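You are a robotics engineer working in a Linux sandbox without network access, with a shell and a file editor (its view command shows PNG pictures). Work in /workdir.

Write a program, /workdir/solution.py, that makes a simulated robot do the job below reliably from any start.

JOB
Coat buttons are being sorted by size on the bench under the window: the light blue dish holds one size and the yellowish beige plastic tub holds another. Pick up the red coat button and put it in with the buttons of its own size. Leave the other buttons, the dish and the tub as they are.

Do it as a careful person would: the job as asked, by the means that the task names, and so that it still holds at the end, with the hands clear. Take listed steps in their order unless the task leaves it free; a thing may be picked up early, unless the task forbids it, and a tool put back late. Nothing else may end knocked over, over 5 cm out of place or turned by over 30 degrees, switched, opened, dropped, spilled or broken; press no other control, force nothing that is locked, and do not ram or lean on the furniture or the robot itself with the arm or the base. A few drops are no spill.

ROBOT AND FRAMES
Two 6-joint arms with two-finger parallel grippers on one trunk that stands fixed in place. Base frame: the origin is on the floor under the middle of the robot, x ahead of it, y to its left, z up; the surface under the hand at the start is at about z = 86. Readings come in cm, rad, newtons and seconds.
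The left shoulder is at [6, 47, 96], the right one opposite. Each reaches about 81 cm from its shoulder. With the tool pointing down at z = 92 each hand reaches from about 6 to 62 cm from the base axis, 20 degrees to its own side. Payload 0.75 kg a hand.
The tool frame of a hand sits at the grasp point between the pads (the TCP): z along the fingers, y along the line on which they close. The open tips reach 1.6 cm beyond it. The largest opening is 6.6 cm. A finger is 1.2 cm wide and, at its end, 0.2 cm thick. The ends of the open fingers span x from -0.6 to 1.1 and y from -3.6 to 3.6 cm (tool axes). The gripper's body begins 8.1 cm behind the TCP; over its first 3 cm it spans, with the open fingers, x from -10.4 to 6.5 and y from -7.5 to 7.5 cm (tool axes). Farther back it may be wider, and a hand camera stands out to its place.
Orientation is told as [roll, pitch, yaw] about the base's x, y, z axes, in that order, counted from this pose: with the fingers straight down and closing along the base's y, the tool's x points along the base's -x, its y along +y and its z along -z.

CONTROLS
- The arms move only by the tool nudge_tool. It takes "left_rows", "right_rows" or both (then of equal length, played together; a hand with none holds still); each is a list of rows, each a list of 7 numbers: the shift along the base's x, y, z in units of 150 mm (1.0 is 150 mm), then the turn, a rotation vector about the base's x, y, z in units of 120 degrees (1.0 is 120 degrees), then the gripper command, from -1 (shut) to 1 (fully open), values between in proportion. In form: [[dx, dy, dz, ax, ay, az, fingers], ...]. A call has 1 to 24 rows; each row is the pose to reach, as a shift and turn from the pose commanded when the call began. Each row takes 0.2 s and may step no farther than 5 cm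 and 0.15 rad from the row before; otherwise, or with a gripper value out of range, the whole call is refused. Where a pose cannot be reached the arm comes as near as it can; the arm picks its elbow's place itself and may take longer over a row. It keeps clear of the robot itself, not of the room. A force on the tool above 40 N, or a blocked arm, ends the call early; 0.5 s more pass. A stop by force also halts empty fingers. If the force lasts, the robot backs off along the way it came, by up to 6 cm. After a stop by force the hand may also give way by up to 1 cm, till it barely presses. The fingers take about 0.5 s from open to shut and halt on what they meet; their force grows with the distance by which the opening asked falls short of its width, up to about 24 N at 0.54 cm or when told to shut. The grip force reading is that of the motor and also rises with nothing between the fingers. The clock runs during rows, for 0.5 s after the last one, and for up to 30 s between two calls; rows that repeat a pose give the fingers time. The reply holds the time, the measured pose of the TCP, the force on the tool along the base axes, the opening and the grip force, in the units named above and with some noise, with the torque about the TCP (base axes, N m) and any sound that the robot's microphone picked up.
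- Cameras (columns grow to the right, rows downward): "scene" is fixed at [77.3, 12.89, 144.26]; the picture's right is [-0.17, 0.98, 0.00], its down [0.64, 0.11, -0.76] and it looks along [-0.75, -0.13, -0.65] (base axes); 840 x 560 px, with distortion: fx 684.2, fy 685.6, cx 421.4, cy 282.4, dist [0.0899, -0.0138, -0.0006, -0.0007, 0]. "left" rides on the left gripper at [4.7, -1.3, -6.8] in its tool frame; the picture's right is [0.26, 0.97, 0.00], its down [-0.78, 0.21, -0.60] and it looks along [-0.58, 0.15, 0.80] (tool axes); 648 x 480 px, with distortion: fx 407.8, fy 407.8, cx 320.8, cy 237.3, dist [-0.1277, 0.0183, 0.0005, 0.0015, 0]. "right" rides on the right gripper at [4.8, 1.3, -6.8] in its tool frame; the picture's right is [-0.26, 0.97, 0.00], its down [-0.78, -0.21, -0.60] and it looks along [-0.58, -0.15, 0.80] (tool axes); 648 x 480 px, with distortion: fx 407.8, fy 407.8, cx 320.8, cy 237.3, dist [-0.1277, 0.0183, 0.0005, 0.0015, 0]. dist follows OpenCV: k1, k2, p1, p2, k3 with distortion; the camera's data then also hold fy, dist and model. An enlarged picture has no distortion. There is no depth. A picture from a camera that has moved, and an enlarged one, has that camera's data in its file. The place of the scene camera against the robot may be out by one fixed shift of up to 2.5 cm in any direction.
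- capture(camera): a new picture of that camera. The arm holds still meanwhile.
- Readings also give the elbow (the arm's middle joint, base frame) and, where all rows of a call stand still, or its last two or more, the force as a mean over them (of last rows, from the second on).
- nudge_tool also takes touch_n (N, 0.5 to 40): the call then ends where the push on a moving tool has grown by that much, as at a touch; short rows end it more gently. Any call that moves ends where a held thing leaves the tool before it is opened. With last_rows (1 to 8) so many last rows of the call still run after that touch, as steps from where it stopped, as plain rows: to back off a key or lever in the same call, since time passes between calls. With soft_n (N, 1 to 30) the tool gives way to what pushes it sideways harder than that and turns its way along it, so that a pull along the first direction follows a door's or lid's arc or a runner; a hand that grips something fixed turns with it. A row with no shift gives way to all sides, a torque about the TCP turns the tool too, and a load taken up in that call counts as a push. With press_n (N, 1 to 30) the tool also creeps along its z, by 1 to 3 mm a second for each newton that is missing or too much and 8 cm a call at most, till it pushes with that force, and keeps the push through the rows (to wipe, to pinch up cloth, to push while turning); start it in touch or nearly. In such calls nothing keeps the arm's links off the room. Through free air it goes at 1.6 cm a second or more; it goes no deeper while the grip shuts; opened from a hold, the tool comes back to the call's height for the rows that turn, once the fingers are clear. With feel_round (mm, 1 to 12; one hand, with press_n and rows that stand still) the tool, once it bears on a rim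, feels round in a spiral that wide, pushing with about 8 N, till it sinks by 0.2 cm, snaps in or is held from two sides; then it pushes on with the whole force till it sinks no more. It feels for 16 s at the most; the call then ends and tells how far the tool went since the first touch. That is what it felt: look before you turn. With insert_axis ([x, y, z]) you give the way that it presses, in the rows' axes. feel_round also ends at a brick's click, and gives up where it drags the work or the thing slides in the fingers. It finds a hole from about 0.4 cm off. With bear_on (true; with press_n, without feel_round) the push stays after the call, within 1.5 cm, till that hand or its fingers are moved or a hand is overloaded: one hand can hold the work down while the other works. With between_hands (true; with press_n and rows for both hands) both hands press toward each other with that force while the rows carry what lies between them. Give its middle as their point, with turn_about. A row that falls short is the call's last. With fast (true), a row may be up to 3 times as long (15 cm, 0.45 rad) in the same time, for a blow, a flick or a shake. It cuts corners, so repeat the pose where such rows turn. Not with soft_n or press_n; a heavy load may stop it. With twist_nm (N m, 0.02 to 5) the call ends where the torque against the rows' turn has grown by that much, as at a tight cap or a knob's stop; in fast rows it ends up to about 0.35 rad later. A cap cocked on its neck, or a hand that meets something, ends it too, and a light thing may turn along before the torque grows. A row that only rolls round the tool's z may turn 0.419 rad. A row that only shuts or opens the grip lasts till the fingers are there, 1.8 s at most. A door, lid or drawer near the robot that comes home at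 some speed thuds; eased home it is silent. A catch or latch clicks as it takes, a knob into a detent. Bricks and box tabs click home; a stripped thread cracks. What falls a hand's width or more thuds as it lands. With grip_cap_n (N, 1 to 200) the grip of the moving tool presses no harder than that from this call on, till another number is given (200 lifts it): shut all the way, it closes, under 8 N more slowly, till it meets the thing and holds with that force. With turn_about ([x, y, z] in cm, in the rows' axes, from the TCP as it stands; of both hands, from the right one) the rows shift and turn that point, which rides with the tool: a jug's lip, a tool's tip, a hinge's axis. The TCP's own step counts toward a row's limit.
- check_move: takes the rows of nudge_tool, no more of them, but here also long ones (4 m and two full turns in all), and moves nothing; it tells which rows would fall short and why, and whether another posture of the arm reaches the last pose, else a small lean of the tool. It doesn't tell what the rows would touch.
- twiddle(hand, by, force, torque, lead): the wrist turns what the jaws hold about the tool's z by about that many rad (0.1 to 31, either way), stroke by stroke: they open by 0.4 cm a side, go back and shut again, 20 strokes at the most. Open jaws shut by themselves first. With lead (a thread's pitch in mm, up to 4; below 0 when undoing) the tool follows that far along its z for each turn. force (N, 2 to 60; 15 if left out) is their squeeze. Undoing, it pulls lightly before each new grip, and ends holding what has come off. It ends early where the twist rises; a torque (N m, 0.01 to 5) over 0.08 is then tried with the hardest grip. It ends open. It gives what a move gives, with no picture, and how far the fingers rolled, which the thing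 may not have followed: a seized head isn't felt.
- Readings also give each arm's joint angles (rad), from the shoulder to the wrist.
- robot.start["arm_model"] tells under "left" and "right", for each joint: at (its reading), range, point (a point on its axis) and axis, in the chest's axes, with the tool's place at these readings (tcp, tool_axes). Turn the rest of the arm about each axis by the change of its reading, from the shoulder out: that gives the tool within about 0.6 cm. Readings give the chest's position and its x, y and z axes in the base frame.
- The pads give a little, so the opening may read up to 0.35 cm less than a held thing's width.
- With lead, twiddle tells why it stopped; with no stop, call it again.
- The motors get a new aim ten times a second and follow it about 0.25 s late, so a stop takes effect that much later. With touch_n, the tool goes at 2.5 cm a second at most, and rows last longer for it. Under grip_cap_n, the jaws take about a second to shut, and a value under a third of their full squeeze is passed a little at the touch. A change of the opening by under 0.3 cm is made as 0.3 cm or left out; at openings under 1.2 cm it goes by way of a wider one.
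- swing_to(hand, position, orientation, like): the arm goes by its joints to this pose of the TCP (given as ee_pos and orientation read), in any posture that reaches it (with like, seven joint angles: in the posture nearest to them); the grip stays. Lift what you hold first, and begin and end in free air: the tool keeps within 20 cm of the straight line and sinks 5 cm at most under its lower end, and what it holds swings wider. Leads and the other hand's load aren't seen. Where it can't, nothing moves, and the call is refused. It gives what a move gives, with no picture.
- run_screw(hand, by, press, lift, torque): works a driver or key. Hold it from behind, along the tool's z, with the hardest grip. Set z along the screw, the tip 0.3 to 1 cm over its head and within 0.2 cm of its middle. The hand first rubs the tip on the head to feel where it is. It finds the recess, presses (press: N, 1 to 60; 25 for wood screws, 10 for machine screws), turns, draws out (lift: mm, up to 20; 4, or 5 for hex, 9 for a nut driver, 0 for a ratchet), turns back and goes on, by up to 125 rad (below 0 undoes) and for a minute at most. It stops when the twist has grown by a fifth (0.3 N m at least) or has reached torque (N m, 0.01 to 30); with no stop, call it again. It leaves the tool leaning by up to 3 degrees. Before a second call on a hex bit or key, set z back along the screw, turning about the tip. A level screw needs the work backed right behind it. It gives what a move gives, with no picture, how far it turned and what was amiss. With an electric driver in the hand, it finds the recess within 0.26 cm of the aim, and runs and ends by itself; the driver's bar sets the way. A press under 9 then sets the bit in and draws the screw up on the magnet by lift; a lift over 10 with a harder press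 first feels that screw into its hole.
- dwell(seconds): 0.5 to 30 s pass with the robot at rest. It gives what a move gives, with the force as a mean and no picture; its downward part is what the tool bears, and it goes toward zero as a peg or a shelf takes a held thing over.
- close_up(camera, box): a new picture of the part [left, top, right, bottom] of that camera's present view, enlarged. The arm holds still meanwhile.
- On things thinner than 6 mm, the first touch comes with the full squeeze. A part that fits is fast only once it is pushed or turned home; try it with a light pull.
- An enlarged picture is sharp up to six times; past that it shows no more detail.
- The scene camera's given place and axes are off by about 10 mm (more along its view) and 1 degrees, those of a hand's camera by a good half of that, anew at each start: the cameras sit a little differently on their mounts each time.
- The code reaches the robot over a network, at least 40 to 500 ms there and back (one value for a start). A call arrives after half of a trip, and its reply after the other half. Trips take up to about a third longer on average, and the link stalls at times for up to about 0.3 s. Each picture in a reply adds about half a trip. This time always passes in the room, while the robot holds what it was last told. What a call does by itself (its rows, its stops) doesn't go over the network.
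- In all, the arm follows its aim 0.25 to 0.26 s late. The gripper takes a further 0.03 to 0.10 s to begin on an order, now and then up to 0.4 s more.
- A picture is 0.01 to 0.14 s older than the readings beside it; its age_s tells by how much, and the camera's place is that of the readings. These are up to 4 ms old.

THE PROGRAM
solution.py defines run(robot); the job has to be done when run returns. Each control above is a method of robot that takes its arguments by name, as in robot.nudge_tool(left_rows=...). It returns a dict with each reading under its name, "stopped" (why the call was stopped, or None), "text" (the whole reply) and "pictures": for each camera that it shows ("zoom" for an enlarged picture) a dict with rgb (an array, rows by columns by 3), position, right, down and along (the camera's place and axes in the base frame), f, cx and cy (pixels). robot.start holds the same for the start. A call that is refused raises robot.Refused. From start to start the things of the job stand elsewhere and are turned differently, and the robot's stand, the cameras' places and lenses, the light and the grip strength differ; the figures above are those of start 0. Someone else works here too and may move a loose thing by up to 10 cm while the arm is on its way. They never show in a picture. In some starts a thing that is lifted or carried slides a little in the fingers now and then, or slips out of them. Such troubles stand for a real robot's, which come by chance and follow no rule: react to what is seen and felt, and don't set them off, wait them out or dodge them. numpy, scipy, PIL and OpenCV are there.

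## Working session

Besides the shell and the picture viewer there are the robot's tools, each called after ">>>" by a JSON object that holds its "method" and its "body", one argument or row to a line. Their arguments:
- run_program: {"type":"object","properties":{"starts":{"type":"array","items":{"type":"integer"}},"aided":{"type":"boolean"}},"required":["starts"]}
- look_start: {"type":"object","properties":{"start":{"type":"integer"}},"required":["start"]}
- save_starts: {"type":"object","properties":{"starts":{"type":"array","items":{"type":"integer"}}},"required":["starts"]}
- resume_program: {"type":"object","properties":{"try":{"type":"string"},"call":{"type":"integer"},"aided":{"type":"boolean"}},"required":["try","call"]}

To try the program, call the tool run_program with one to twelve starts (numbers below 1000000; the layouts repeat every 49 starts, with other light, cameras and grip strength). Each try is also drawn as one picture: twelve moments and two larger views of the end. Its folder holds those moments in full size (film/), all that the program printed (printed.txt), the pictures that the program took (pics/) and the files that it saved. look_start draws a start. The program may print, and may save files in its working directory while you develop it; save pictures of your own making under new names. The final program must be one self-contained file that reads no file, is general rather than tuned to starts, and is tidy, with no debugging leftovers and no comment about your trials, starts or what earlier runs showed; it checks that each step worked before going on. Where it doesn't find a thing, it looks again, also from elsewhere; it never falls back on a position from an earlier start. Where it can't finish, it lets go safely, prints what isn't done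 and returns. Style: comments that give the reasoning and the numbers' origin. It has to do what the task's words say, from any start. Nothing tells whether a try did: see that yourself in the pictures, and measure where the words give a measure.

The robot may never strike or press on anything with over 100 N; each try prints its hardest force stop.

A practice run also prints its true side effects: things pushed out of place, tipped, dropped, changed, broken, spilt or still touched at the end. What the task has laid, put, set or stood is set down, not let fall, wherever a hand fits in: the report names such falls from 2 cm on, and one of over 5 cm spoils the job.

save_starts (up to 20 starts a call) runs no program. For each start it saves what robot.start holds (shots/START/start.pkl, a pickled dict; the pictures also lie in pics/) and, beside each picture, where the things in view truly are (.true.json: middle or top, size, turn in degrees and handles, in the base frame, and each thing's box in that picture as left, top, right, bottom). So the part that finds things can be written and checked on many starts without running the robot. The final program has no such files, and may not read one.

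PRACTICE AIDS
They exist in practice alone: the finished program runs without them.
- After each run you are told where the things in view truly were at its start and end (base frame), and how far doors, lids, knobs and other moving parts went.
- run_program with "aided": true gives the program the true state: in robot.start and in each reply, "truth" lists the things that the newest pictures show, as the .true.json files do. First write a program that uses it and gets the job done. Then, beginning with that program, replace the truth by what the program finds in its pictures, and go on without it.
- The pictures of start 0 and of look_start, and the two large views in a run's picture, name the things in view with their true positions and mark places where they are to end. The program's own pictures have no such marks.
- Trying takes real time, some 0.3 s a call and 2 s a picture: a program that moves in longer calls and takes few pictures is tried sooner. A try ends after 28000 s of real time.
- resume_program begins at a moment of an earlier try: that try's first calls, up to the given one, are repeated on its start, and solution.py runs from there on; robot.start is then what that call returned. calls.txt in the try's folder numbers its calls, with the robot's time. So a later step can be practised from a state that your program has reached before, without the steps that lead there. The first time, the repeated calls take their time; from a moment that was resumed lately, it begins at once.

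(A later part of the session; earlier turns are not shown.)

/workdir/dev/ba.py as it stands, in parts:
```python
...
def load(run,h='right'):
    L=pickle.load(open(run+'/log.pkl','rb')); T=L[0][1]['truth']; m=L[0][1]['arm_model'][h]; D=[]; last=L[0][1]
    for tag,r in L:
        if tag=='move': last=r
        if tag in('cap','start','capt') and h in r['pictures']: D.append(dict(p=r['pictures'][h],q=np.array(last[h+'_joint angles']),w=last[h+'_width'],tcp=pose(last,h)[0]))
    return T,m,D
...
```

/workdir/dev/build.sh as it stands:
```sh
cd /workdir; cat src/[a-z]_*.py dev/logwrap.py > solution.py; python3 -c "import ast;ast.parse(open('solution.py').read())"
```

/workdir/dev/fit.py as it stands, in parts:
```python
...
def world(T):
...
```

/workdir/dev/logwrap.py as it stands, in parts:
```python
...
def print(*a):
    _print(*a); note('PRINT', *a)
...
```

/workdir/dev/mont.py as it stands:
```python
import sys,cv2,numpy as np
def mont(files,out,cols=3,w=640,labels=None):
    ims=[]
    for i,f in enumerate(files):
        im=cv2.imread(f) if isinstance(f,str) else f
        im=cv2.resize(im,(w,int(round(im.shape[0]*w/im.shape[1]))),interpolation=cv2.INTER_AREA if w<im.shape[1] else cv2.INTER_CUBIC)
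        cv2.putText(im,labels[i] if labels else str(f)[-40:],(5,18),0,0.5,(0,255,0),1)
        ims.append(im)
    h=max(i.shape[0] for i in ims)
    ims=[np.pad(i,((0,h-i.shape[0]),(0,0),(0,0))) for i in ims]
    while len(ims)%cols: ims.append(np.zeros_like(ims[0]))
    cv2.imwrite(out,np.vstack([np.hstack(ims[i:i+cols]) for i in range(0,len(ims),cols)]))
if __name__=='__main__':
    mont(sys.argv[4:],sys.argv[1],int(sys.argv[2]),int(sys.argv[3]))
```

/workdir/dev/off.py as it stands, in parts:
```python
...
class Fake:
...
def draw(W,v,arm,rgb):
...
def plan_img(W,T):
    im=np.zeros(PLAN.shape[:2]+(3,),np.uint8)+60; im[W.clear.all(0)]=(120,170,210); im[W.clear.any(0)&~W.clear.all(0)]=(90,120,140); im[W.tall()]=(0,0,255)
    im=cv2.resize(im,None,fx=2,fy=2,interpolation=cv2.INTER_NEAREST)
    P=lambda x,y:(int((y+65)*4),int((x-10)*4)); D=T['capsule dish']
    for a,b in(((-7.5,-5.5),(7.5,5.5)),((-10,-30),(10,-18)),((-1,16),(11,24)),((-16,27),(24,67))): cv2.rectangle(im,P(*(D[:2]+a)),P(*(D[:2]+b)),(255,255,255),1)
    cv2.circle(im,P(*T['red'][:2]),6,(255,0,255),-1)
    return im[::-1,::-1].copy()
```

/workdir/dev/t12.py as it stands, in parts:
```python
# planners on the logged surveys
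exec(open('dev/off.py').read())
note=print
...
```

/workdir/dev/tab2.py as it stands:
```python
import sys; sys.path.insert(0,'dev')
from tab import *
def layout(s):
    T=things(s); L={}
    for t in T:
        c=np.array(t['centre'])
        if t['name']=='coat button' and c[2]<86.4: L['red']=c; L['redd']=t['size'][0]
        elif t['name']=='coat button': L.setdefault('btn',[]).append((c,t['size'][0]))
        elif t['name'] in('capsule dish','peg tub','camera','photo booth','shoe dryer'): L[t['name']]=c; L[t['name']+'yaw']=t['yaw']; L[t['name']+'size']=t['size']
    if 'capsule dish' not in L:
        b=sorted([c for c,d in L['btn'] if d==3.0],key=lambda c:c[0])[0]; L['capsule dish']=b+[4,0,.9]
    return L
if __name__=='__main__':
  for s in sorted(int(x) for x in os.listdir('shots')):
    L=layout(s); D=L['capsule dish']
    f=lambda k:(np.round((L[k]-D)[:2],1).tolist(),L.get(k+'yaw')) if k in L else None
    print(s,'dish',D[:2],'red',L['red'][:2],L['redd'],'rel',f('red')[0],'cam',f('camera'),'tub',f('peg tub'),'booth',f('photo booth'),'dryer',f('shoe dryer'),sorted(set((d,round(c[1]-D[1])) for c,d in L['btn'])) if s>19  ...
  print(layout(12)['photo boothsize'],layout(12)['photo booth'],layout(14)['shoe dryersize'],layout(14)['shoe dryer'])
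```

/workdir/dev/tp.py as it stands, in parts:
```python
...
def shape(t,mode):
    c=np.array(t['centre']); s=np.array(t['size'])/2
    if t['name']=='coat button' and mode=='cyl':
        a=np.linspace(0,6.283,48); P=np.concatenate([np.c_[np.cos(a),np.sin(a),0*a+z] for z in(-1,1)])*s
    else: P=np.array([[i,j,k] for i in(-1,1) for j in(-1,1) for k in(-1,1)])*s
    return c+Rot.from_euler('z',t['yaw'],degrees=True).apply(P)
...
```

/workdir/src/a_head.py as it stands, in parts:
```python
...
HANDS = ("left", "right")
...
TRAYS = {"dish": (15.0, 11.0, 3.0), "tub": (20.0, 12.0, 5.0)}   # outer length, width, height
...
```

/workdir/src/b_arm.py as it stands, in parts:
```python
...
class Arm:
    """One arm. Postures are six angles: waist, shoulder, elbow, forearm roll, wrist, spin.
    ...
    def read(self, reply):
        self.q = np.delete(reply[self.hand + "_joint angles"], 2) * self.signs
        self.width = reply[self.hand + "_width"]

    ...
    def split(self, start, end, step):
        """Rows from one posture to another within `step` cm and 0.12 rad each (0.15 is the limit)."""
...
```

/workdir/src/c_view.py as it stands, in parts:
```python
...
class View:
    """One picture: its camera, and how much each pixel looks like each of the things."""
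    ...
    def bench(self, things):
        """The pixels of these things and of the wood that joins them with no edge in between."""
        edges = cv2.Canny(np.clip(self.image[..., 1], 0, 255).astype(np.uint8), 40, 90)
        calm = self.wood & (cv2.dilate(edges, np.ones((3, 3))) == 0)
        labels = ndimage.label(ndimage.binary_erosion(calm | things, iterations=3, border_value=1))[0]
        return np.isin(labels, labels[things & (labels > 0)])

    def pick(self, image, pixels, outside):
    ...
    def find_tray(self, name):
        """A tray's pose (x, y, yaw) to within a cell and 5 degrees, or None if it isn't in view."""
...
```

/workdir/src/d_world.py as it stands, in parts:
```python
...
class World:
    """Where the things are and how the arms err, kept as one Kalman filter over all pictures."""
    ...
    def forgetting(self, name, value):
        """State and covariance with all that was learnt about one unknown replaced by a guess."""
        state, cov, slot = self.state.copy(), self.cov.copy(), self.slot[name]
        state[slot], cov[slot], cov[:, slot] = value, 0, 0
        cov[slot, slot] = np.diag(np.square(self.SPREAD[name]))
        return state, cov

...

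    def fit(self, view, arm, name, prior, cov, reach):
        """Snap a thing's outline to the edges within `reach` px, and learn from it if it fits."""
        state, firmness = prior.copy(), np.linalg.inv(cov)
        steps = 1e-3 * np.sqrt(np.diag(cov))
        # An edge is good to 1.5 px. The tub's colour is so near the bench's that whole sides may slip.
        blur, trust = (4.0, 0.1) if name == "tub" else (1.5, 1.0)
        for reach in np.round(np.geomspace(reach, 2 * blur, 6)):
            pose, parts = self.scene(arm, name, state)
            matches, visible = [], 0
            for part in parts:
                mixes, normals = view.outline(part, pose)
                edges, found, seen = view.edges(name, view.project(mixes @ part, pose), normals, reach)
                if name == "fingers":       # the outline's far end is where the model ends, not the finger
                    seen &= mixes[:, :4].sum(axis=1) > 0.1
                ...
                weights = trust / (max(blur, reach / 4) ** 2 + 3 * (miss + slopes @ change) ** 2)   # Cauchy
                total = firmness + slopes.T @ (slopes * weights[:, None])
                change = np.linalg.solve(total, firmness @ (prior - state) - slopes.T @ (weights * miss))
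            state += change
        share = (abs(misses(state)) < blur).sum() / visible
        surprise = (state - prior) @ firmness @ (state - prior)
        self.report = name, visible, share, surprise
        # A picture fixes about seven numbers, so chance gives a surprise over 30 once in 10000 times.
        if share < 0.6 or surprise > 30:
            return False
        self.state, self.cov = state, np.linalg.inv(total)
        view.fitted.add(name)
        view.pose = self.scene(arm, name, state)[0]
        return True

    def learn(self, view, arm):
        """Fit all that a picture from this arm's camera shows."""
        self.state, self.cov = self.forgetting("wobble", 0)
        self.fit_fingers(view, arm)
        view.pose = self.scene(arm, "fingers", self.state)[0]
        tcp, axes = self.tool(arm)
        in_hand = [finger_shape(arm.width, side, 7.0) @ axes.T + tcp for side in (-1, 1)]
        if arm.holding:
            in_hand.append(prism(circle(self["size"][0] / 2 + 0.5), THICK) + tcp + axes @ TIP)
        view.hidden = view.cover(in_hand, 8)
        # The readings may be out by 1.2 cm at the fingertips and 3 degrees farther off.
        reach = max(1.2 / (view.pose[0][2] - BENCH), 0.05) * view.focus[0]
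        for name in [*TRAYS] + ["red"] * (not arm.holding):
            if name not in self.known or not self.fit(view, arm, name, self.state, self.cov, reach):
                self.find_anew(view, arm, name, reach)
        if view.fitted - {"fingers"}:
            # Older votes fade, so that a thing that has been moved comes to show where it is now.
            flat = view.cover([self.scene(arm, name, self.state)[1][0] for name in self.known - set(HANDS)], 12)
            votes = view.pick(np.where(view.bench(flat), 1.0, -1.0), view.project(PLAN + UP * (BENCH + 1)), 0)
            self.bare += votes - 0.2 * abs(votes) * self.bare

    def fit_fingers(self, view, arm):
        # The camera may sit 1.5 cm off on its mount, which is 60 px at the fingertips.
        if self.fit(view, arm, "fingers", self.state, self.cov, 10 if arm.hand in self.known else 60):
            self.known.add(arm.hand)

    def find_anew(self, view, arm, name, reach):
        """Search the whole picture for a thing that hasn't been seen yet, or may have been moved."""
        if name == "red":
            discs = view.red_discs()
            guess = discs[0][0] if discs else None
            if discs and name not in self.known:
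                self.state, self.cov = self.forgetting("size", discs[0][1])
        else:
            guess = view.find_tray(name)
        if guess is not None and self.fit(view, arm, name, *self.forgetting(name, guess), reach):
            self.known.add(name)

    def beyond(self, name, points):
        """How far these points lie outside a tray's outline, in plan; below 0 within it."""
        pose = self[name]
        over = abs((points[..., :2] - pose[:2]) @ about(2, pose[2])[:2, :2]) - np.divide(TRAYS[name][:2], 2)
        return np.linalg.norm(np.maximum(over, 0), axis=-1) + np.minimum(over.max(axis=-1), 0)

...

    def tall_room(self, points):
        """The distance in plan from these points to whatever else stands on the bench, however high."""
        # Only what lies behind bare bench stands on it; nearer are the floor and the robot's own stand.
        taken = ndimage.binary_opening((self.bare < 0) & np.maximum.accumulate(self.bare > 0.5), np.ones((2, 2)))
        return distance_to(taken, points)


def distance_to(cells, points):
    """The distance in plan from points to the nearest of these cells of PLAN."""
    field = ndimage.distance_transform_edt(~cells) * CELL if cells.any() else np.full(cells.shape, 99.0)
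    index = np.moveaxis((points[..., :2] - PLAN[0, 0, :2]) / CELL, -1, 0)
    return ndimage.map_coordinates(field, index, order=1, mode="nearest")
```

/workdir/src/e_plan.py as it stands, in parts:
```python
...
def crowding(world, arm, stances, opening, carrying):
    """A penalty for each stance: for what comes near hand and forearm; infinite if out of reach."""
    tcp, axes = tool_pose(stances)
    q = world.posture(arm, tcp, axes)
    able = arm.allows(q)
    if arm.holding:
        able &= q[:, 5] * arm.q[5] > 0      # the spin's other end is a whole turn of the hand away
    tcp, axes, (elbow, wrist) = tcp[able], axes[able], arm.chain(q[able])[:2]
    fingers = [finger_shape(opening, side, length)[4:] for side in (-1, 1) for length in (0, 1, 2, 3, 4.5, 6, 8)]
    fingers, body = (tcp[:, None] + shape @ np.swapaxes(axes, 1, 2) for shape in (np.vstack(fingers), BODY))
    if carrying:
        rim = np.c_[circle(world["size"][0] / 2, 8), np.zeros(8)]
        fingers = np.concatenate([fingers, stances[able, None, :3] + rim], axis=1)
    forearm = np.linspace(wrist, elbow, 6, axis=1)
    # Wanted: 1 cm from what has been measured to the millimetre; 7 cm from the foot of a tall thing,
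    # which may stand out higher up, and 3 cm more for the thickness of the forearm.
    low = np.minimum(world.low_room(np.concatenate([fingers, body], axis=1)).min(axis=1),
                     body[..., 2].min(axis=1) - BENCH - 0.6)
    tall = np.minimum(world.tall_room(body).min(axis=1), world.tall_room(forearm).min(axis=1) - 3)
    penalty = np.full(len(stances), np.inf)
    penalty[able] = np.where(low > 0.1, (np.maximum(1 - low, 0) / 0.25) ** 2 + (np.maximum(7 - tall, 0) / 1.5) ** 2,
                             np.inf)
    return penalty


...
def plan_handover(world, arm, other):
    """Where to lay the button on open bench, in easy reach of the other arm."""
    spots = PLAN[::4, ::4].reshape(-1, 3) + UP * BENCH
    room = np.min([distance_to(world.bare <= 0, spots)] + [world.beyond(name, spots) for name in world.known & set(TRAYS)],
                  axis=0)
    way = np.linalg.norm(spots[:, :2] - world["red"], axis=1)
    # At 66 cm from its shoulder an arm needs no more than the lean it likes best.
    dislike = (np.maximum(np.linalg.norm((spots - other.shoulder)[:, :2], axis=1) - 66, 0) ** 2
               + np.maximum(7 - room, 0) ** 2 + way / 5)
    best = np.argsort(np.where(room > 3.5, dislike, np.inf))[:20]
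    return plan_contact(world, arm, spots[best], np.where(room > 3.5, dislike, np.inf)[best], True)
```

```bash
cd /workdir; python3 - <<'E'
s=open('src/d_world.py').read()
old=s[s.index("    def tall_room"):s.index("def distance_to")]
s=s.replace(old,'''    def tall(self):
        """The cells of PLAN on which something else stands; how high it is, the pictures don't tell."""
        # Only what lies behind bare bench stands on it; nearer are the floor and the robot's own stand.
        taken = (self.bare < 0) & np.maximum.accumulate(self.bare > 0.5) & (self.tray_room(PLAN) > 2)
        return ndimage.binary_opening(taken, np.ones((2, 2)))

    def tray_room(self, points):
        return np.min([self.beyond(name, points) for name in self.known & set(TRAYS)], axis=0)


''')
open('src/d_world.py','w').write(s)
s=open('src/e_plan.py').read()
s=s.replace("    tall = np.minimum(world.tall_room(body).min(axis=1), world.tall_room(forearm).min(axis=1) - 3)\n","    taken = world.tall()\n    tall = np.minimum(distance_to(taken, body).min(axis=1), distance_to(taken, forearm).min(axis=1) - 3)\n")
old=s[s.index("    room = np.min([distance_to"):s.index("    way = np.linalg")]
s=s.replace(old,"    room = np.minimum(distance_to(world.bare <= 0, spots), world.tray_room(spots))\n")
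open('src/e_plan.py','w').write(s)
s=open('src/d_world.py').read()
s=s.replace('''        return np.min([self.beyond(name, points) for name in self.known & set(TRAYS)], axis=0)''','''        rooms = [self.beyond(name, points) for name in self.known & set(TRAYS)]
        return np.min(rooms + [np.full(points.shape[:-1], 99.0)], axis=0)''')
open('src/d_world.py','w').write(s)
s=open('dev/off.py').read()
s=s.replace("im[W.clear.all(0)]=(120,170,210); im[W.clear.any(0)&~W.clear.all(0)]=(90,120,140);","im[W.bare>0]=(120,170,210); im[W.bare<0]=(20,20,20);")
s+='''
def traced(W):
    f=W.fit; W.log=[]
    def fit(v,a,n,*k):
        W.report=None; ok=f(v,a,n,*k); W.log.append(f"{n[:3]}{'+' if ok else '-'}"+('%d/%.2f/%.0f'%W.report[1:] if W.report else '')); return ok
    W.fit=fit
'''
open('dev/off.py','w').write(s)
E
cat > dev/t10.py <<'E'
exec(open('dev/off.py').read())
ims=[]
for r in sorted(glob.glob('runs/00[78]*')):
    L=pickle.load(open(r+'/log.pkl','rb')); s=int(r.split('start')[1]); T=layout(s); D=T['capsule dish'][:2]
    J=Job(Fake(L[0][2])); W=J.world; arm=J.arm; traced(W)
    for name,kw,rep in L:
        if name=='nudge_tool': arm.read(rep)
        if name=='capture':
            p=rep['pictures']['right']; v=View(p); W.log.clear(); W.learn(v,arm)
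            if s==36: print('  ',*W.log,W['dish'],W['red'],np.degrees(W['right'][:6]),np.degrees(W['wobble'][:3]),W['wobble'][3:6])
    ims.append(plan_img(W,T))
    print(s,W['dish']-[*D,0],W['tub']-[*D,0]+[0,24,0],W['red']-T['red'][:2],W['size'],np.degrees(W['right'][:6]),np.degrees(np.sqrt(np.diag(W.cov))[12:18]))
mont(ims,'dev/m1.png',3,520,['']*len(ims))
E
python3 dev/t10.py
```

```text
12 [-0.12  0.32  0.  ] [0.64 0.03 0.  ] [-0.19  0.31] [2.81] [ 0.03  0.17  0.25 -1.98  0.4   0.99] [0.85 0.44 0.69 0.49 0.64 0.61]
25 [ 0.45  0.15 -0.01] [ 0.19 -0.13 -0.01] [0.58 0.3 ] [2.79] [ 0.01  0.07  0.2  -1.68  0.02 -2.15] [0.85 0.45 0.67 0.42 0.59 0.61]
3 [0.56 1.73 0.03] [1.05 1.32 0.03] [-0.02  1.55] [2.79] [ 0.19  0.06 -0.26  3.   -3.61 -3.63] [0.8  0.44 0.67 0.4  0.54 0.59]
33 [ 0.98 -0.72 -0.02] [ 0.62 -0.88 -0.02] [ 1.06 -0.41] [2.85] [-0.02 -0.01  0.36 -4.26 -0.47 -0.32] [0.84 0.43 0.65 0.4  0.57 0.63]
   fin+141/0.91/0 [0. 0. 0.] [0. 0.] [-0. -0. -0.  0. -0. -0.] [ 0. -0.  0.] [-0. -0.  0.]
   fin+141/0.99/0 dis+199/0.99/4 tub+227/0.68/0 [56.75  5.32 -0.05] [0. 0.] [ 0.01  0.91  0.34  0.39 -2.89  0.47] [ 0.07 -0.11  0.  ] [-0.   -0.   -0.08]
   fin+140/1.00/0 dis+163/0.66/9 tub- red+26/1.00/0 [57.99  4.57 -0.07] [47.07 21.19] [ 0.04  0.68  0.06 -1.02 -2.86  1.77] [ 0.17 -0.14 -0.22] [-0.07  0.08  0.22]
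   fin+140/0.97/0 dis+46/1.00/2 tub- red+26/1.00/19 [57.91  4.23 -0.04] [46.53 20.18] [-0.06  0.63 -0.15 -1.31 -2.82  0.27] [ 0.47 -0.44 -0.53] [0.14 0.02 0.24]
36 [ 2.91  0.73 -0.04] [ 1.88  0.54 -0.05] [1.33 1.48] [2.82] [-0.06  0.63 -0.15 -1.31 -2.82  0.27] [0.84 0.45 0.73 0.53 0.66 0.65]
5 [-0.34  0.57  0.01] [-0.36  0.17  0.  ] [-0.49  0.59] [2.85] [-0.05 -0.11 -0.04  0.39  0.1   0.69] [0.85 0.45 0.61 0.41 0.51 0.57]
6 [-0.15  0.93  0.02] [-0.04  0.41  0.01] [-0.23  0.79] [2.84] [ 0.03 -0.04 -0.08  0.12 -0.16  0.08] [0.85 0.44 0.7  0.45 0.63 0.69]
64 [ 1.04 -0.56  0.  ] [ 0.72 -0.9  -0.  ] [ 0.9  -0.55] [2.82] [ 0.13  0.18 -0.13 -3.05 -0.56  0.25] [0.84 0.45 0.73 0.53 0.65 0.71]
```

View /workdir/dev/m1.png

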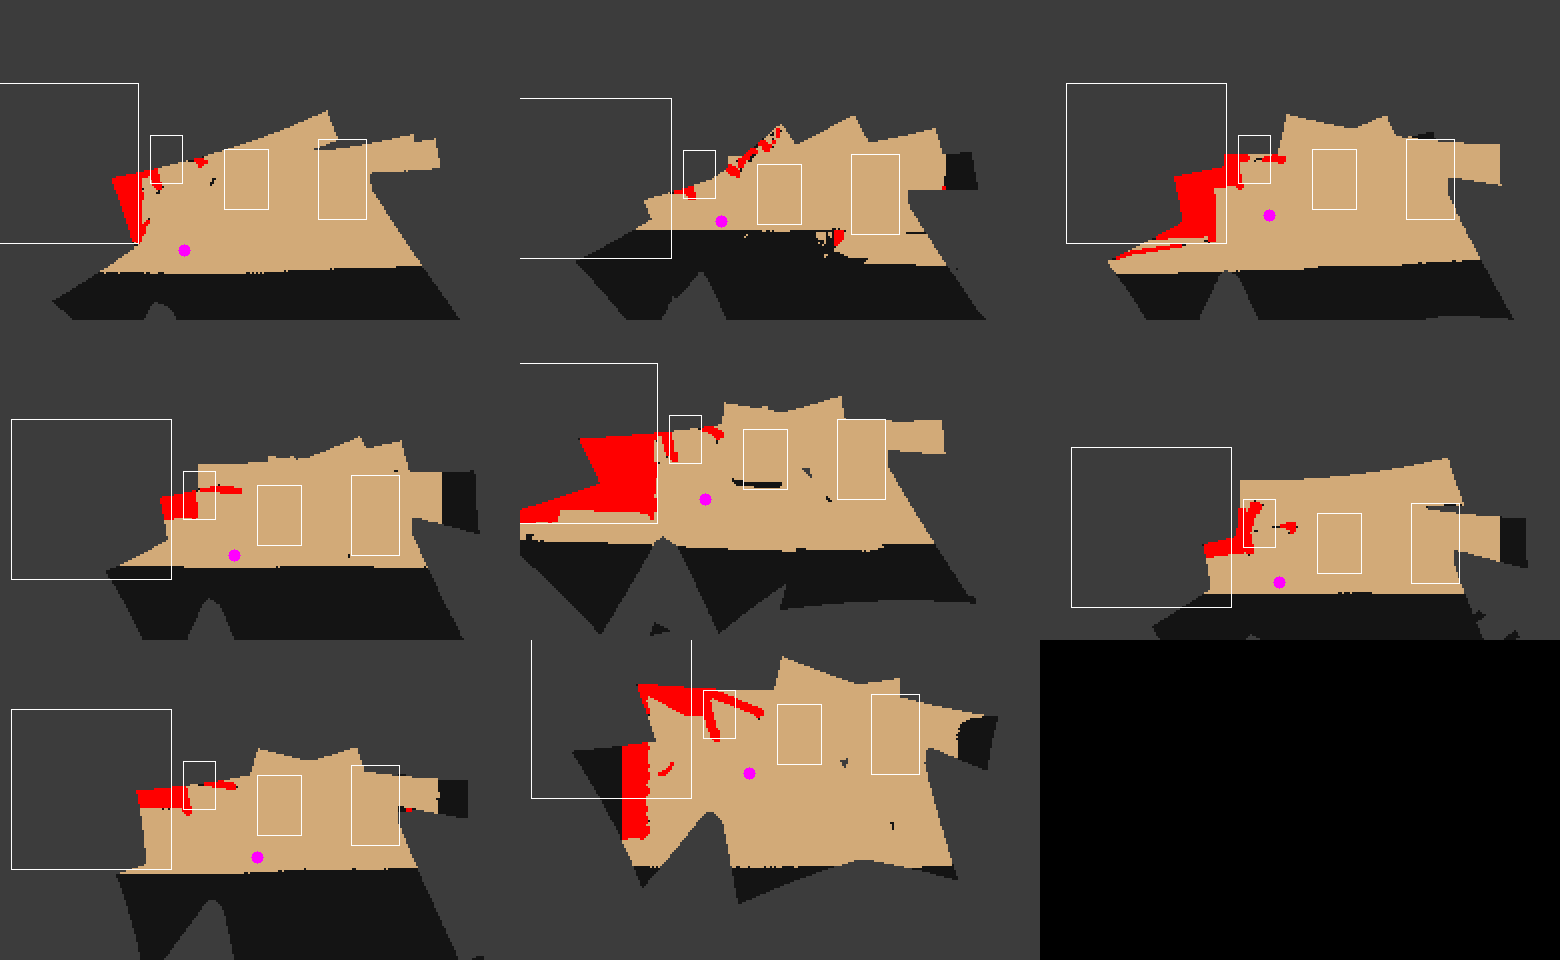

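```bash
cd /workdir; python3 - <<'E'
s=open('src/d_world.py').read()
s=s.replace('''    def fit(self, view, arm, name, prior, cov, reach):
        """Snap a thing's outline to the edges within `reach` px, and learn from it if it fits."""
        state, firmness = prior.copy(), np.linalg.inv(cov)
''','''    def fit(self, view, arm, name, reach, guess=None, moved=False):
        """Snap a thing's outline to the edges within `reach` px, and learn from it if it fits.

        The outline starts at `guess`, if given. With `moved`, the thing's earlier place is forgotten.
        """
        prior, cov = self.forgetting(name, guess) if moved else (self.state, self.cov)
        state, firmness = prior.copy(), np.linalg.inv(cov)
        if guess is not None:
            state[self.slot[name]] = guess
''')
s=s.replace("share < 0.6 or","share < 0.75 or")
s=s.replace('self.fit(view, arm, "fingers", self.state, self.cov, 10 if','self.fit(view, arm, "fingers", 10 if')
s=s.replace("not self.fit(view, arm, name, self.state, self.cov, reach)","not self.fit(view, arm, name, reach)")
s=s.replace("and 3 degrees farther off.","and by 4 degrees farther off.").replace("BENCH), 0.05)","BENCH), 0.07)")
old=s[s.index("        if guess is not None and self.fit("):s.index("    def beyond")]
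s=s.replace(old,'''        tries = [False, True] if name in self.known else [True]
        if guess is not None and any(self.fit(view, arm, name, 16, guess, moved) for moved in tries):
            self.known.add(name)

''').replace("self.find_anew(view, arm, name, reach)","self.find_anew(view, arm, name)").replace("def find_anew(self, view, arm, name, reach)","def find_anew(self, view, arm, name)")
open('src/d_world.py','w').write(s)
s=open('src/c_view.py').read()
s=s.replace('''        return np.isin(labels, labels[things & (labels > 0)])
''','''        joined = np.isin(labels, labels[things & (labels > 0)])
        # Stains have edges too, but wood on both sides: they are taken back in.
        return ndimage.binary_dilation(joined, iterations=8) & ndimage.binary_erosion(self.wood | things, iterations=2)
''')
open('src/c_view.py','w').write(s)
E
python3 dev/t10.py; cat > dev/t13.py <<'E'
exec(open('dev/off.py').read())
o=[]
for s in sorted(int(x) for x in os.listdir('shots')):
    d=pickle.load(open(f'shots/{s}/start.pkl','rb'))
    for h in HANDS:
        W=World(); a=Arm(Fake(d),h); traced(W); W.fit_fingers(View(d['pictures'][h]),a)
        if h not in W.known or W.report[2]<.9: print(s,h,W.log,W[h][9:])
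E
python3 dev/t13.py; bash dev/build.sh
```

```text
12 [-0.12  0.32  0.  ] [0.64 0.03 0.  ] [-0.19  0.31] [2.81] [ 0.03  0.17  0.25 -1.98  0.4   0.99] [0.85 0.44 0.69 0.49 0.64 0.61]
25 [ 0.45  0.18 -0.  ] [ 0.19 -0.11 -0.01] [0.58 0.33] [2.79] [ 0.03  0.08  0.18 -1.69 -0.   -2.17] [0.85 0.45 0.68 0.43 0.59 0.61]
3 [0.59 1.69 0.03] [-45.   32.6   0. ] [0.01 1.51] [2.79] [ 0.17  0.1  -0.35  2.97 -3.53 -3.66] [0.81 0.45 0.68 0.4  0.55 0.59]
33 [ 0.98 -0.72 -0.02] [ 0.62 -0.88 -0.02] [ 1.06 -0.41] [2.85] [-0.02 -0.01  0.36 -4.26 -0.47 -0.32] [0.84 0.43 0.65 0.4  0.57 0.63]
   fin+141/0.91/0 [0. 0. 0.] [0. 0.] [-0. -0. -0.  0. -0. -0.] [ 0. -0.  0.] [-0. -0.  0.]
   fin+141/0.99/0 dis+199/0.99/4 tub-227/0.68/0 [56.78  5.51 -0.05] [0. 0.] [ 0.    1.02  0.39  0.59 -3.13  0.57] [ 0.08 -0.12  0.  ] [-0.   -0.   -0.09]
   fin+140/1.00/0 dis+202/0.99/18 red+26/1.00/0 [55.95  4.8   0.01] [45.99 20.11] [-0.05  0.52  0.08 -0.11 -3.09 -3.  ] [-0.19 -0.4   0.08] [-0.03  0.16  0.21]
   fin+140/0.97/0 dis+80/1.00/4 red+26/1.00/2 [55.99  4.43  0.01] [46.03 19.59] [-0.01  0.33  0.03 -0.67 -2.66 -3.28] [-0.19 -0.31  0.  ] [ 0.03 -0.09  0.19]
36 [0.99 0.93 0.01] [-55.   20.5   0. ] [0.83 0.89] [2.79] [-0.01  0.33  0.03 -0.67 -2.66 -3.28] [0.85 0.45 0.73 0.48 0.67 0.64]
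5 [-0.34  0.57  0.01] [-0.35  0.18  0.  ] [-0.49  0.59] [2.85] [-0.04 -0.11 -0.03  0.38  0.07  0.69] [0.85 0.45 0.61 0.41 0.51 0.57]
6 [-0.15  0.93  0.02] [-0.04  0.41  0.01] [-0.23  0.79] [2.84] [ 0.03 -0.04 -0.08  0.12 -0.16  0.08] [0.85 0.44 0.7  0.45 0.63 0.69]
64 [ 1.07 -0.51  0.  ] [ 0.73 -0.92 -0.  ] [ 0.93 -0.5 ] [2.82] [ 0.1   0.17 -0.12 -2.99 -0.63  0.22] [0.84 0.45 0.73 0.53 0.65 0.71]
18 right ['fin+145/0.87/3'] [ 0.58 -0.01 -0.54]
25 left ['fin+160/0.78/1'] [0.32 0.13 0.24]
```

```bash
cd /workdir; cat > dev/t11.py <<'E'
exec(open('dev/off.py').read())
ims=[]
for r in ('runs/008_start3','runs/008_start36'):
    L=pickle.load(open(r+'/log.pkl','rb'))
    J=Job(Fake(L[0][2])); W=J.world; arm=J.arm; k=0
    for name,kw,rep in L:
        if name=='nudge_tool': arm.read(rep)
        if name=='capture':
            p=rep['pictures']['right']; v=View(p); W.learn(v,arm); k+=1
            if k==2:
                g=v.find_tray('tub'); print(g,v.match,W['dish']); W['tub'][:]=g; W.known.add('tub'); ims.append(draw(W,v,arm,p['rgb'])); break
mont(ims,'dev/m1.png',2,648,['']*len(ims))
E
python3 dev/t11.py
```

```text
[ 44.5 -31.    0. ] 0.6813366 [45.37 -6.35  0.05]
[ 56.  -18.5   0. ] 0.7190616 [56.78  5.51 -0.05]
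```

View /workdir/dev/m1.png

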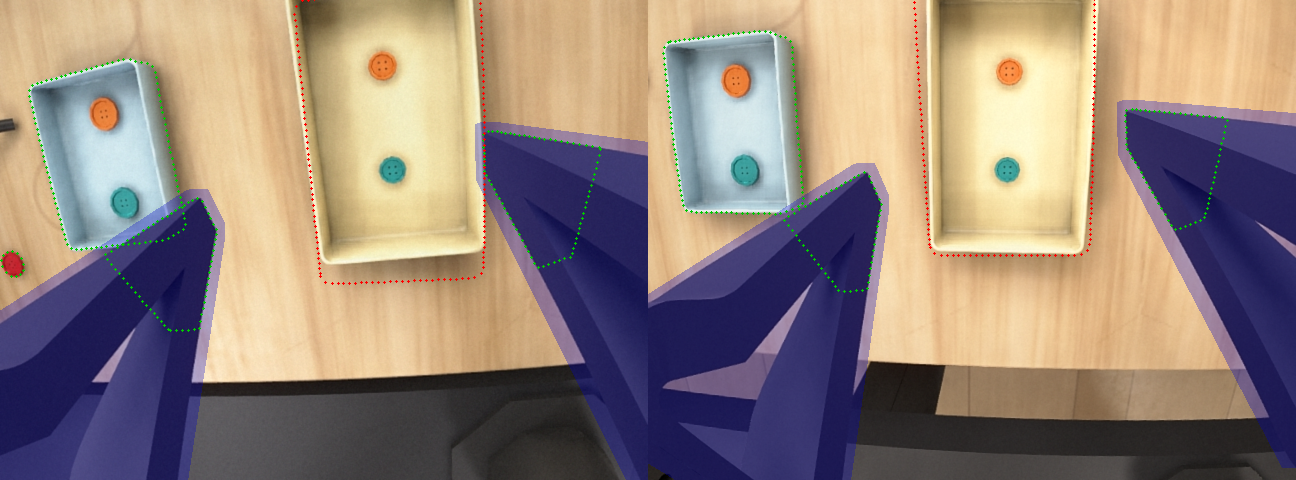

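```bash
cd /workdir; sed -i 's/self.fit(view, arm, name, 16, guess, moved)/self.fit(view, arm, name, 28, guess, moved)/; s/(4.0, 0.1) if name/(4.0, 0.25) if name/' src/d_world.py; bash dev/build.sh; python3 -m pyflakes solution.py 2>&1 | head
```

```text
python3.13: No module named pyflakes
```

>>> {"method": "run_program", "body": {
  "starts": [6]
}}

```text
start 6: the program ran to its end; ended at 165 s after 77 calls; force stops 0; side effects: none; picture: runs/009_start6/film.png
truly, at the start (base frame, cm): coat button middle [35.7, 0.6, 86.2], turned -107.0 degrees; capsule dish top [48.5, -5.0, 86.3], turned 0.0 degrees; camera shutter button middle [49.5, 13.0, 103.6], slid to -0.0 (shut 0.0, open 0.2); coat button middle [44.5, -29.0, 86.6], turned 0.0 degrees; coat button middle [44.5, -5.0, 86.6], turned 0.0 degrees; camera middle [53.5, 12.0, 94.6], turned -180.0 degrees; peg tub middle [48.5, -29.0, 88.5], turned 0.0 degrees; camera lens cap middle [53.8, 19.4, 99.2], turned to 0.0 degrees (shut 0.0, open 110.0); camera power switch middle [57.0, 13.0, 103.9], turned to -7.0 degrees (shut -7.0, open 7.0); capsule dish middle [48.5, -5.0, 87.5], turned 0.0 degrees; coat button middle [52.5, -29.0, 86.6], turned 0.0 degrees; coat button middle [52.5, -5.0, 86.6], turned 0.0 degrees; shoe dryer air dial middle [36.0, -51.5, 89.7], turned to 0.0 degrees (shut 0.0, open 90.0)
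truly, at the end (base frame, cm): coat button middle [48.2, -4.3, 86.6], turned -127.0 degrees; capsule dish top [48.2, -5.3, 86.3], turned 0.0 degrees; camera shutter button middle [49.5, 13.0, 103.6], slid to -0.0 (shut 0.0, open 0.2); camera power switch middle [57.0, 13.0, 103.9], turned to -7.0 degrees (shut -7.0, open 7.0); camera middle [53.5, 12.0, 94.6], turned -180.0 degrees; capsule dish middle [48.2, -5.3, 87.5], turned 0.0 degrees; coat button middle [44.2, -5.3, 86.6], turned 0.0 degrees; coat button middle [52.2, -5.3, 86.6], turned 0.0 degrees; camera lens cap middle [53.8, 19.4, 99.2], turned to 0.0 degrees (shut 0.0, open 110.0); peg tub middle [48.5, -29.0, 88.5], turned 0.0 degrees; coat button middle [44.5, -29.0, 86.6], turned 0.0 degrees; coat button middle [52.5, -29.0, 86.6], turned 0.0 degrees
truly, parts that move: camera shutter button slides from 0 (shut) to 2 (open) mm: -0 at the start, -0 to -0 on the way, -0 at the end; camera lens cap turns from 0 (shut) to 110 (open) degrees: 0 at the start, 0 to 0 on the way, 0 at the end; camera power switch turns from -7 (shut) to 7 (open) degrees: -7 at the start, -7 to -7 on the way, -7 at the end; shoe dryer air dial turns from 0 (shut) to 90 (open) degrees: 0 at the start, 0 to 0 on the way, 0 at the end; shoe dryer lid turns from 0 (shut) to 80 (open) degrees: -0 at the start, -0 to -0 on the way, -0 at the end
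The red button is 3.0 cm across; 3.0 cm in the dish
The red button lies in the dish.
```

```bash
cd /workdir; r=$(ls -d runs/* | tail -1); echo $r; cat $r/out.txt
```

```text
runs/009_start6
   call 6
   fits right fin+138/0.93/0 dis+160/0.94/2
look ['dish', 'fingers'] [ 49.92 -14.23 110.78   0.37   0.52] [0. 0.] [0.]
   call 9
   fits right fin+138/0.99/0 dis+209/1.00/4 red+26/1.00/0
look ['dish', 'fingers', 'red'] [ 47.17  -6.33 110.54   0.13   0.59] [36.23  1.23] [2.77]
   call 13
   fits right fin+138/0.93/0 dis+129/0.84/6 red+18/1.00/3
look ['dish', 'fingers', 'red'] [ 36.04 -16.45 111.7   -0.05   0.95] [35.85  1.04] [2.81]
   call 17
   fits right fin+138/0.99/0 dis+208/1.00/2 red-
look ['dish', 'fingers'] [ 54.46 -11.07 110.45  -0.24   0.83] [35.96  0.87] [2.81]
   call 20
   fits right fin+138/0.91/0 dis+101/1.00/0 red+26/1.00/0
look ['dish', 'fingers', 'red'] [ 44.53   2.75 111.12   0.65   0.66] [35.87  0.87] [2.81]
   call 23
   fits right fin-138/0.73/0 dis+96/0.92/3 red+26/1.00/2
look ['dish', 'red'] [ 26.96 -17.64 111.28   0.32   0.74] [35.88  1.14] [2.81]
   call 26
   fits right fin+138/0.82/0 dis+158/0.99/1 red-
look ['dish', 'fingers'] [ 53.39   1.72 109.5    0.5    0.93] [35.91  1.08] [2.81]
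   call 33
   fits right fin+138/0.99/0 dis+135/1.00/5 tub-156/0.74/0 red- red- red-
look ['dish', 'fingers'] [ 49.31 -43.09 110.72   0.61   0.98] [36.01  1.09] [2.81]
   call 38
   fits right fin+138/0.88/0 dis+172/0.94/5 tub-228/0.53/0 red+26/0.92/1
look ['dish', 'fingers', 'red'] [ 31.58 -37.32 110.92   0.23   0.76] [36.04  1.14] [2.81]
   call 42
   fits right fin-138/0.67/0 dis+70/1.00/3 red+17/1.00/1
look ['dish', 'red'] [ 31.65   6.98 111.2    0.88   0.57] [36.    1.12] [2.82]
   call 44
   fits right fin-138/0.72/0 dis+128/0.98/2 red+26/1.00/0
look ['dish', 'red'] [ 37.95  -1.33 110.58   0.71   0.48] [35.98  1.11] [2.82]
PRINT The red button is 3.0 cm across; 3.0 cm in the dish
arms [7.65 1.92]
pick [35.98  1.11 86.    0.71  0.31] 0.
   call 46
   fits right fin+138/0.80/0 dis+108/0.88/4 red+50/1.00/6
look ['dish', 'fingers', 'red'] [33.71 -1.33 97.8   0.71  0.3 ] [35.95  1.01] [2.84]
   call 50
   fits right fin+128/0.75/0 dis+90/0.96/4 red+74/1.00/1
look ['dish', 'fingers', 'red'] [35.01  0.02 90.53  0.72  0.31] [35.93  0.96] [2.84]
   call 52
   fits right fin+128/0.97/0 dis+86/1.00/1 red+98/1.00/3
look ['dish', 'fingers', 'red'] [35.63  0.75 87.68  0.71  0.31] [35.88  0.95] [2.83]
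touch [-0.03 -0.1   0.06 -0.   -0.01] 0
touch [ 0.05  0.09  0.07 -0.    0.  ] 1
touch [ 0.02  0.07 -0.01 -0.    0.01] 2
   call 57
   fits right fin+128/0.80/0 dis+79/0.97/1 red+98/0.94/3
look ['dish', 'fingers', 'red'] [35.86  1.04 86.03  0.71  0.32] [35.83  0.94] [2.83]
offset -0.08 -0.06 -0.01
grip 2.74
lay [48.66 -3.67 86.4   0.39  0.38] 1.9
   call 62
   fits right fin+123/0.83/0 dis+167/1.00/3
look ['dish', 'fingers'] [47.47 -3.88 90.61  0.39  0.39] [35.82  0.9 ] [2.83]
touch [ 0.29 -0.05  0.79  0.    0.01] 1
touch [0.23 0.07 0.74 0.   0.01] 2
touch [-0.16  0.04  0.47 -0.01 -0.  ] 0
touch [-0.1   0.13  0.34 -0.    0.  ] 0
touch [-0.03  0.11  0.34  0.    0.  ] 1
touch [ 0.05 -0.01  0.12  0.    0.  ] 0
touch [ 0.04 -0.02  0.11  0.    0.  ] 1
touch [ 0.02  0.    0.09 -0.   -0.  ] 2
   call 77
   fits right fin+138/0.97/0 dis+207/1.00/10 red+26/1.00/0
look ['dish', 'fingers', 'red'] [ 47.84  -6.75 111.13   0.09   0.57] [48.75 -3.78] [2.83]
PRINT The red button lies in the dish.
```

```bash
cd /workdir; python3 dev/mont.py dev/m1.png 5 390 $(ls runs/009_start6/pics/*right.png | tail -n +2)
```

```text
(no output)
```

View /workdir/dev/m1.png

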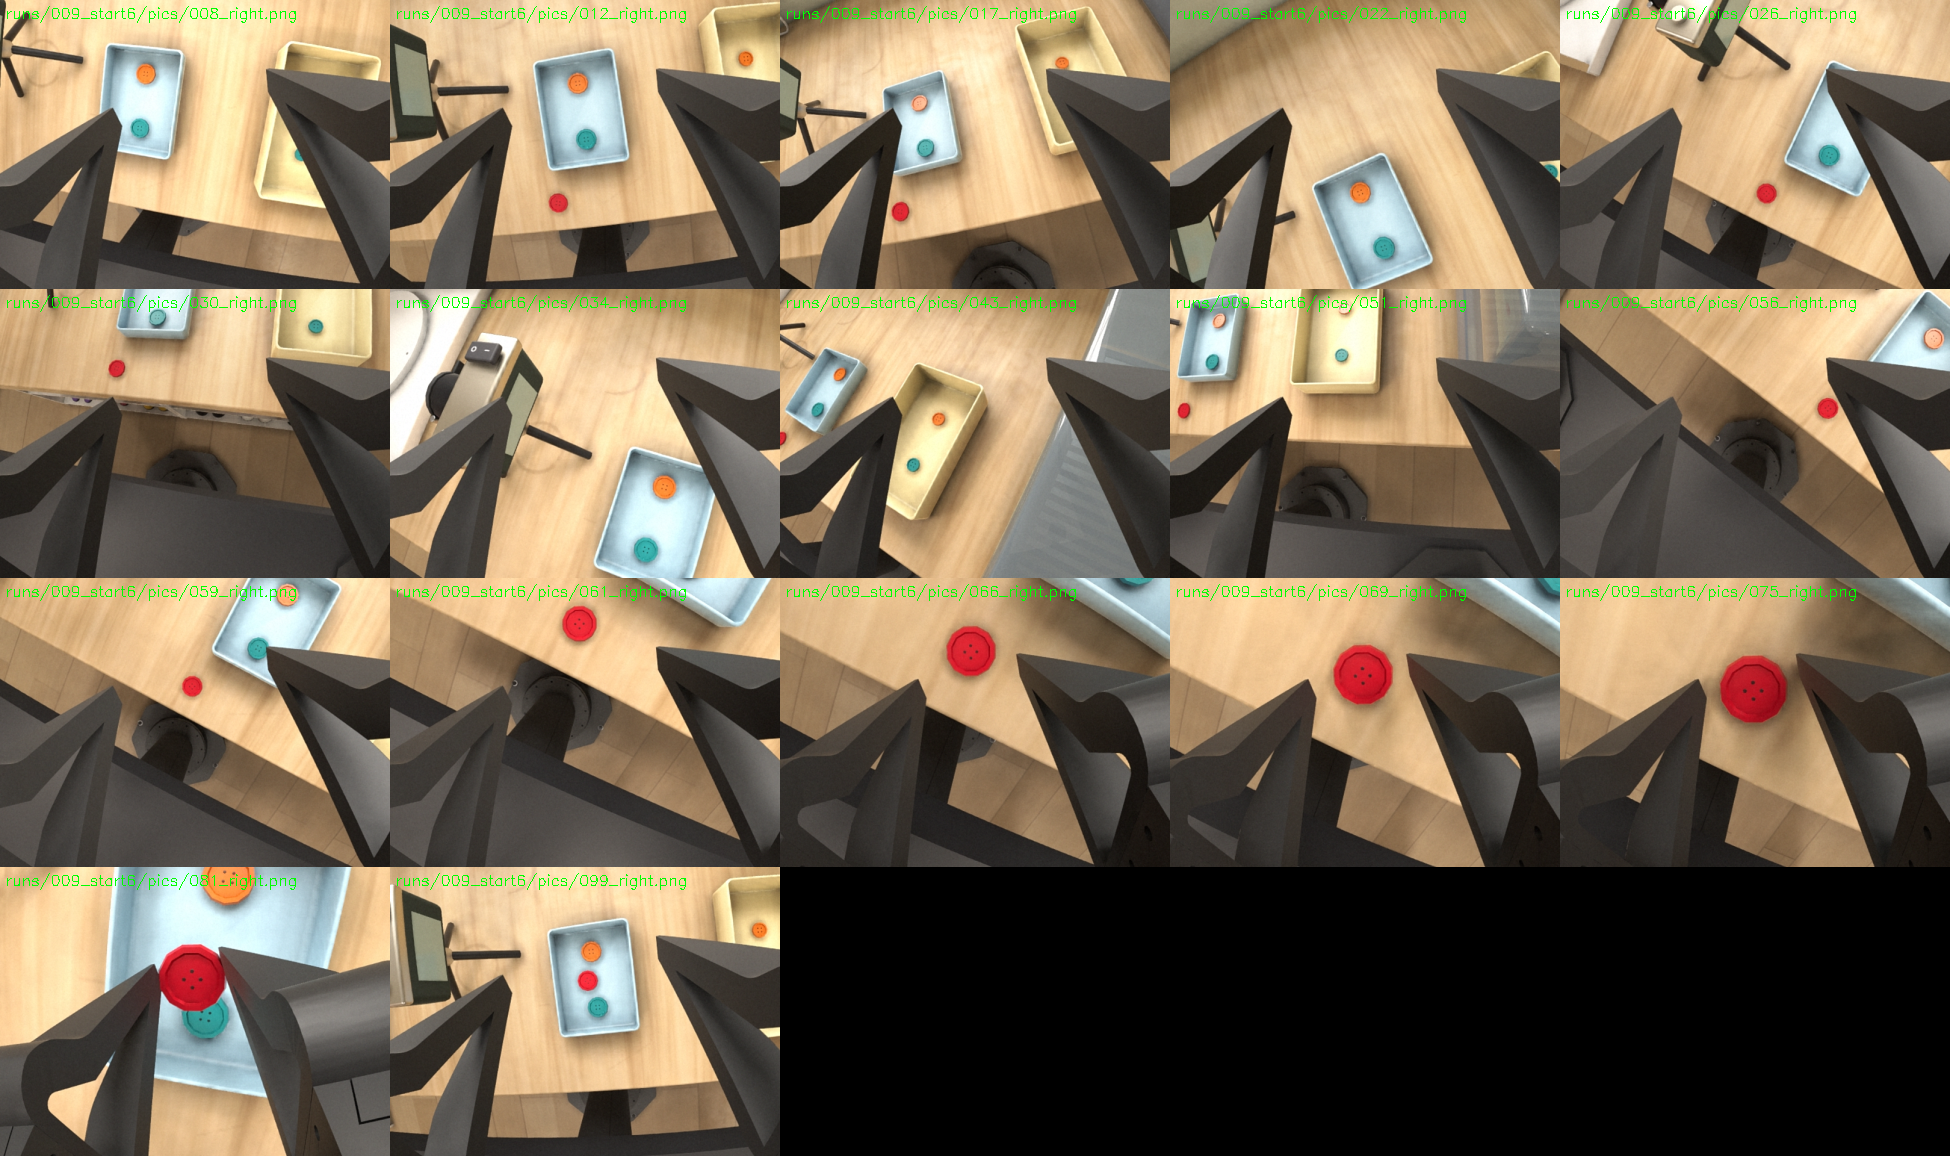

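```bash
cd /workdir; cat > dev/t11.py <<'E'
exec(open('dev/off.py').read())
note=lambda *a:0
ims=[];ims2=[]
for r in ('runs/009_start6',):
    L=pickle.load(open(r+'/log.pkl','rb'))
    J=Job(Fake(L[0][2])); W=J.world; arm=J.arm; k=0
    for name,kw,rep in L:
        if name=='nudge_tool': arm.read(rep)
        if name=='capture':
            p=rep['pictures']['right']; v=View(p); W.learn(v,arm); k+=1
            if k in(1,8,9):
                g=v.find_tray('tub'); print(g,v.match,W['dish']); W['tub'][:]=W['dish']+[0,-24,0]; W.known.add('tub'); ims.append(draw(W,v,arm,p['rgb'])); W.known.remove('tub')
                ims2.append(cv2.applyColorMap(np.clip((v.score['tub']+.5)/2*255,0,255).astype(np.uint8),cv2.COLORMAP_JET))
mont(ims+ims2,'dev/m1.png',3,600,['']*6)
E
python3 dev/t11.py
```

```text
None 0.23286785 [49.09 -2.69  0.01]
[ 48.5 -28.    0. ] 0.3742992 [48.77 -4.62 -0.01]
[ 46.  -26.    1.4] 0.5075868 [48.79 -4.62 -0.01]
```

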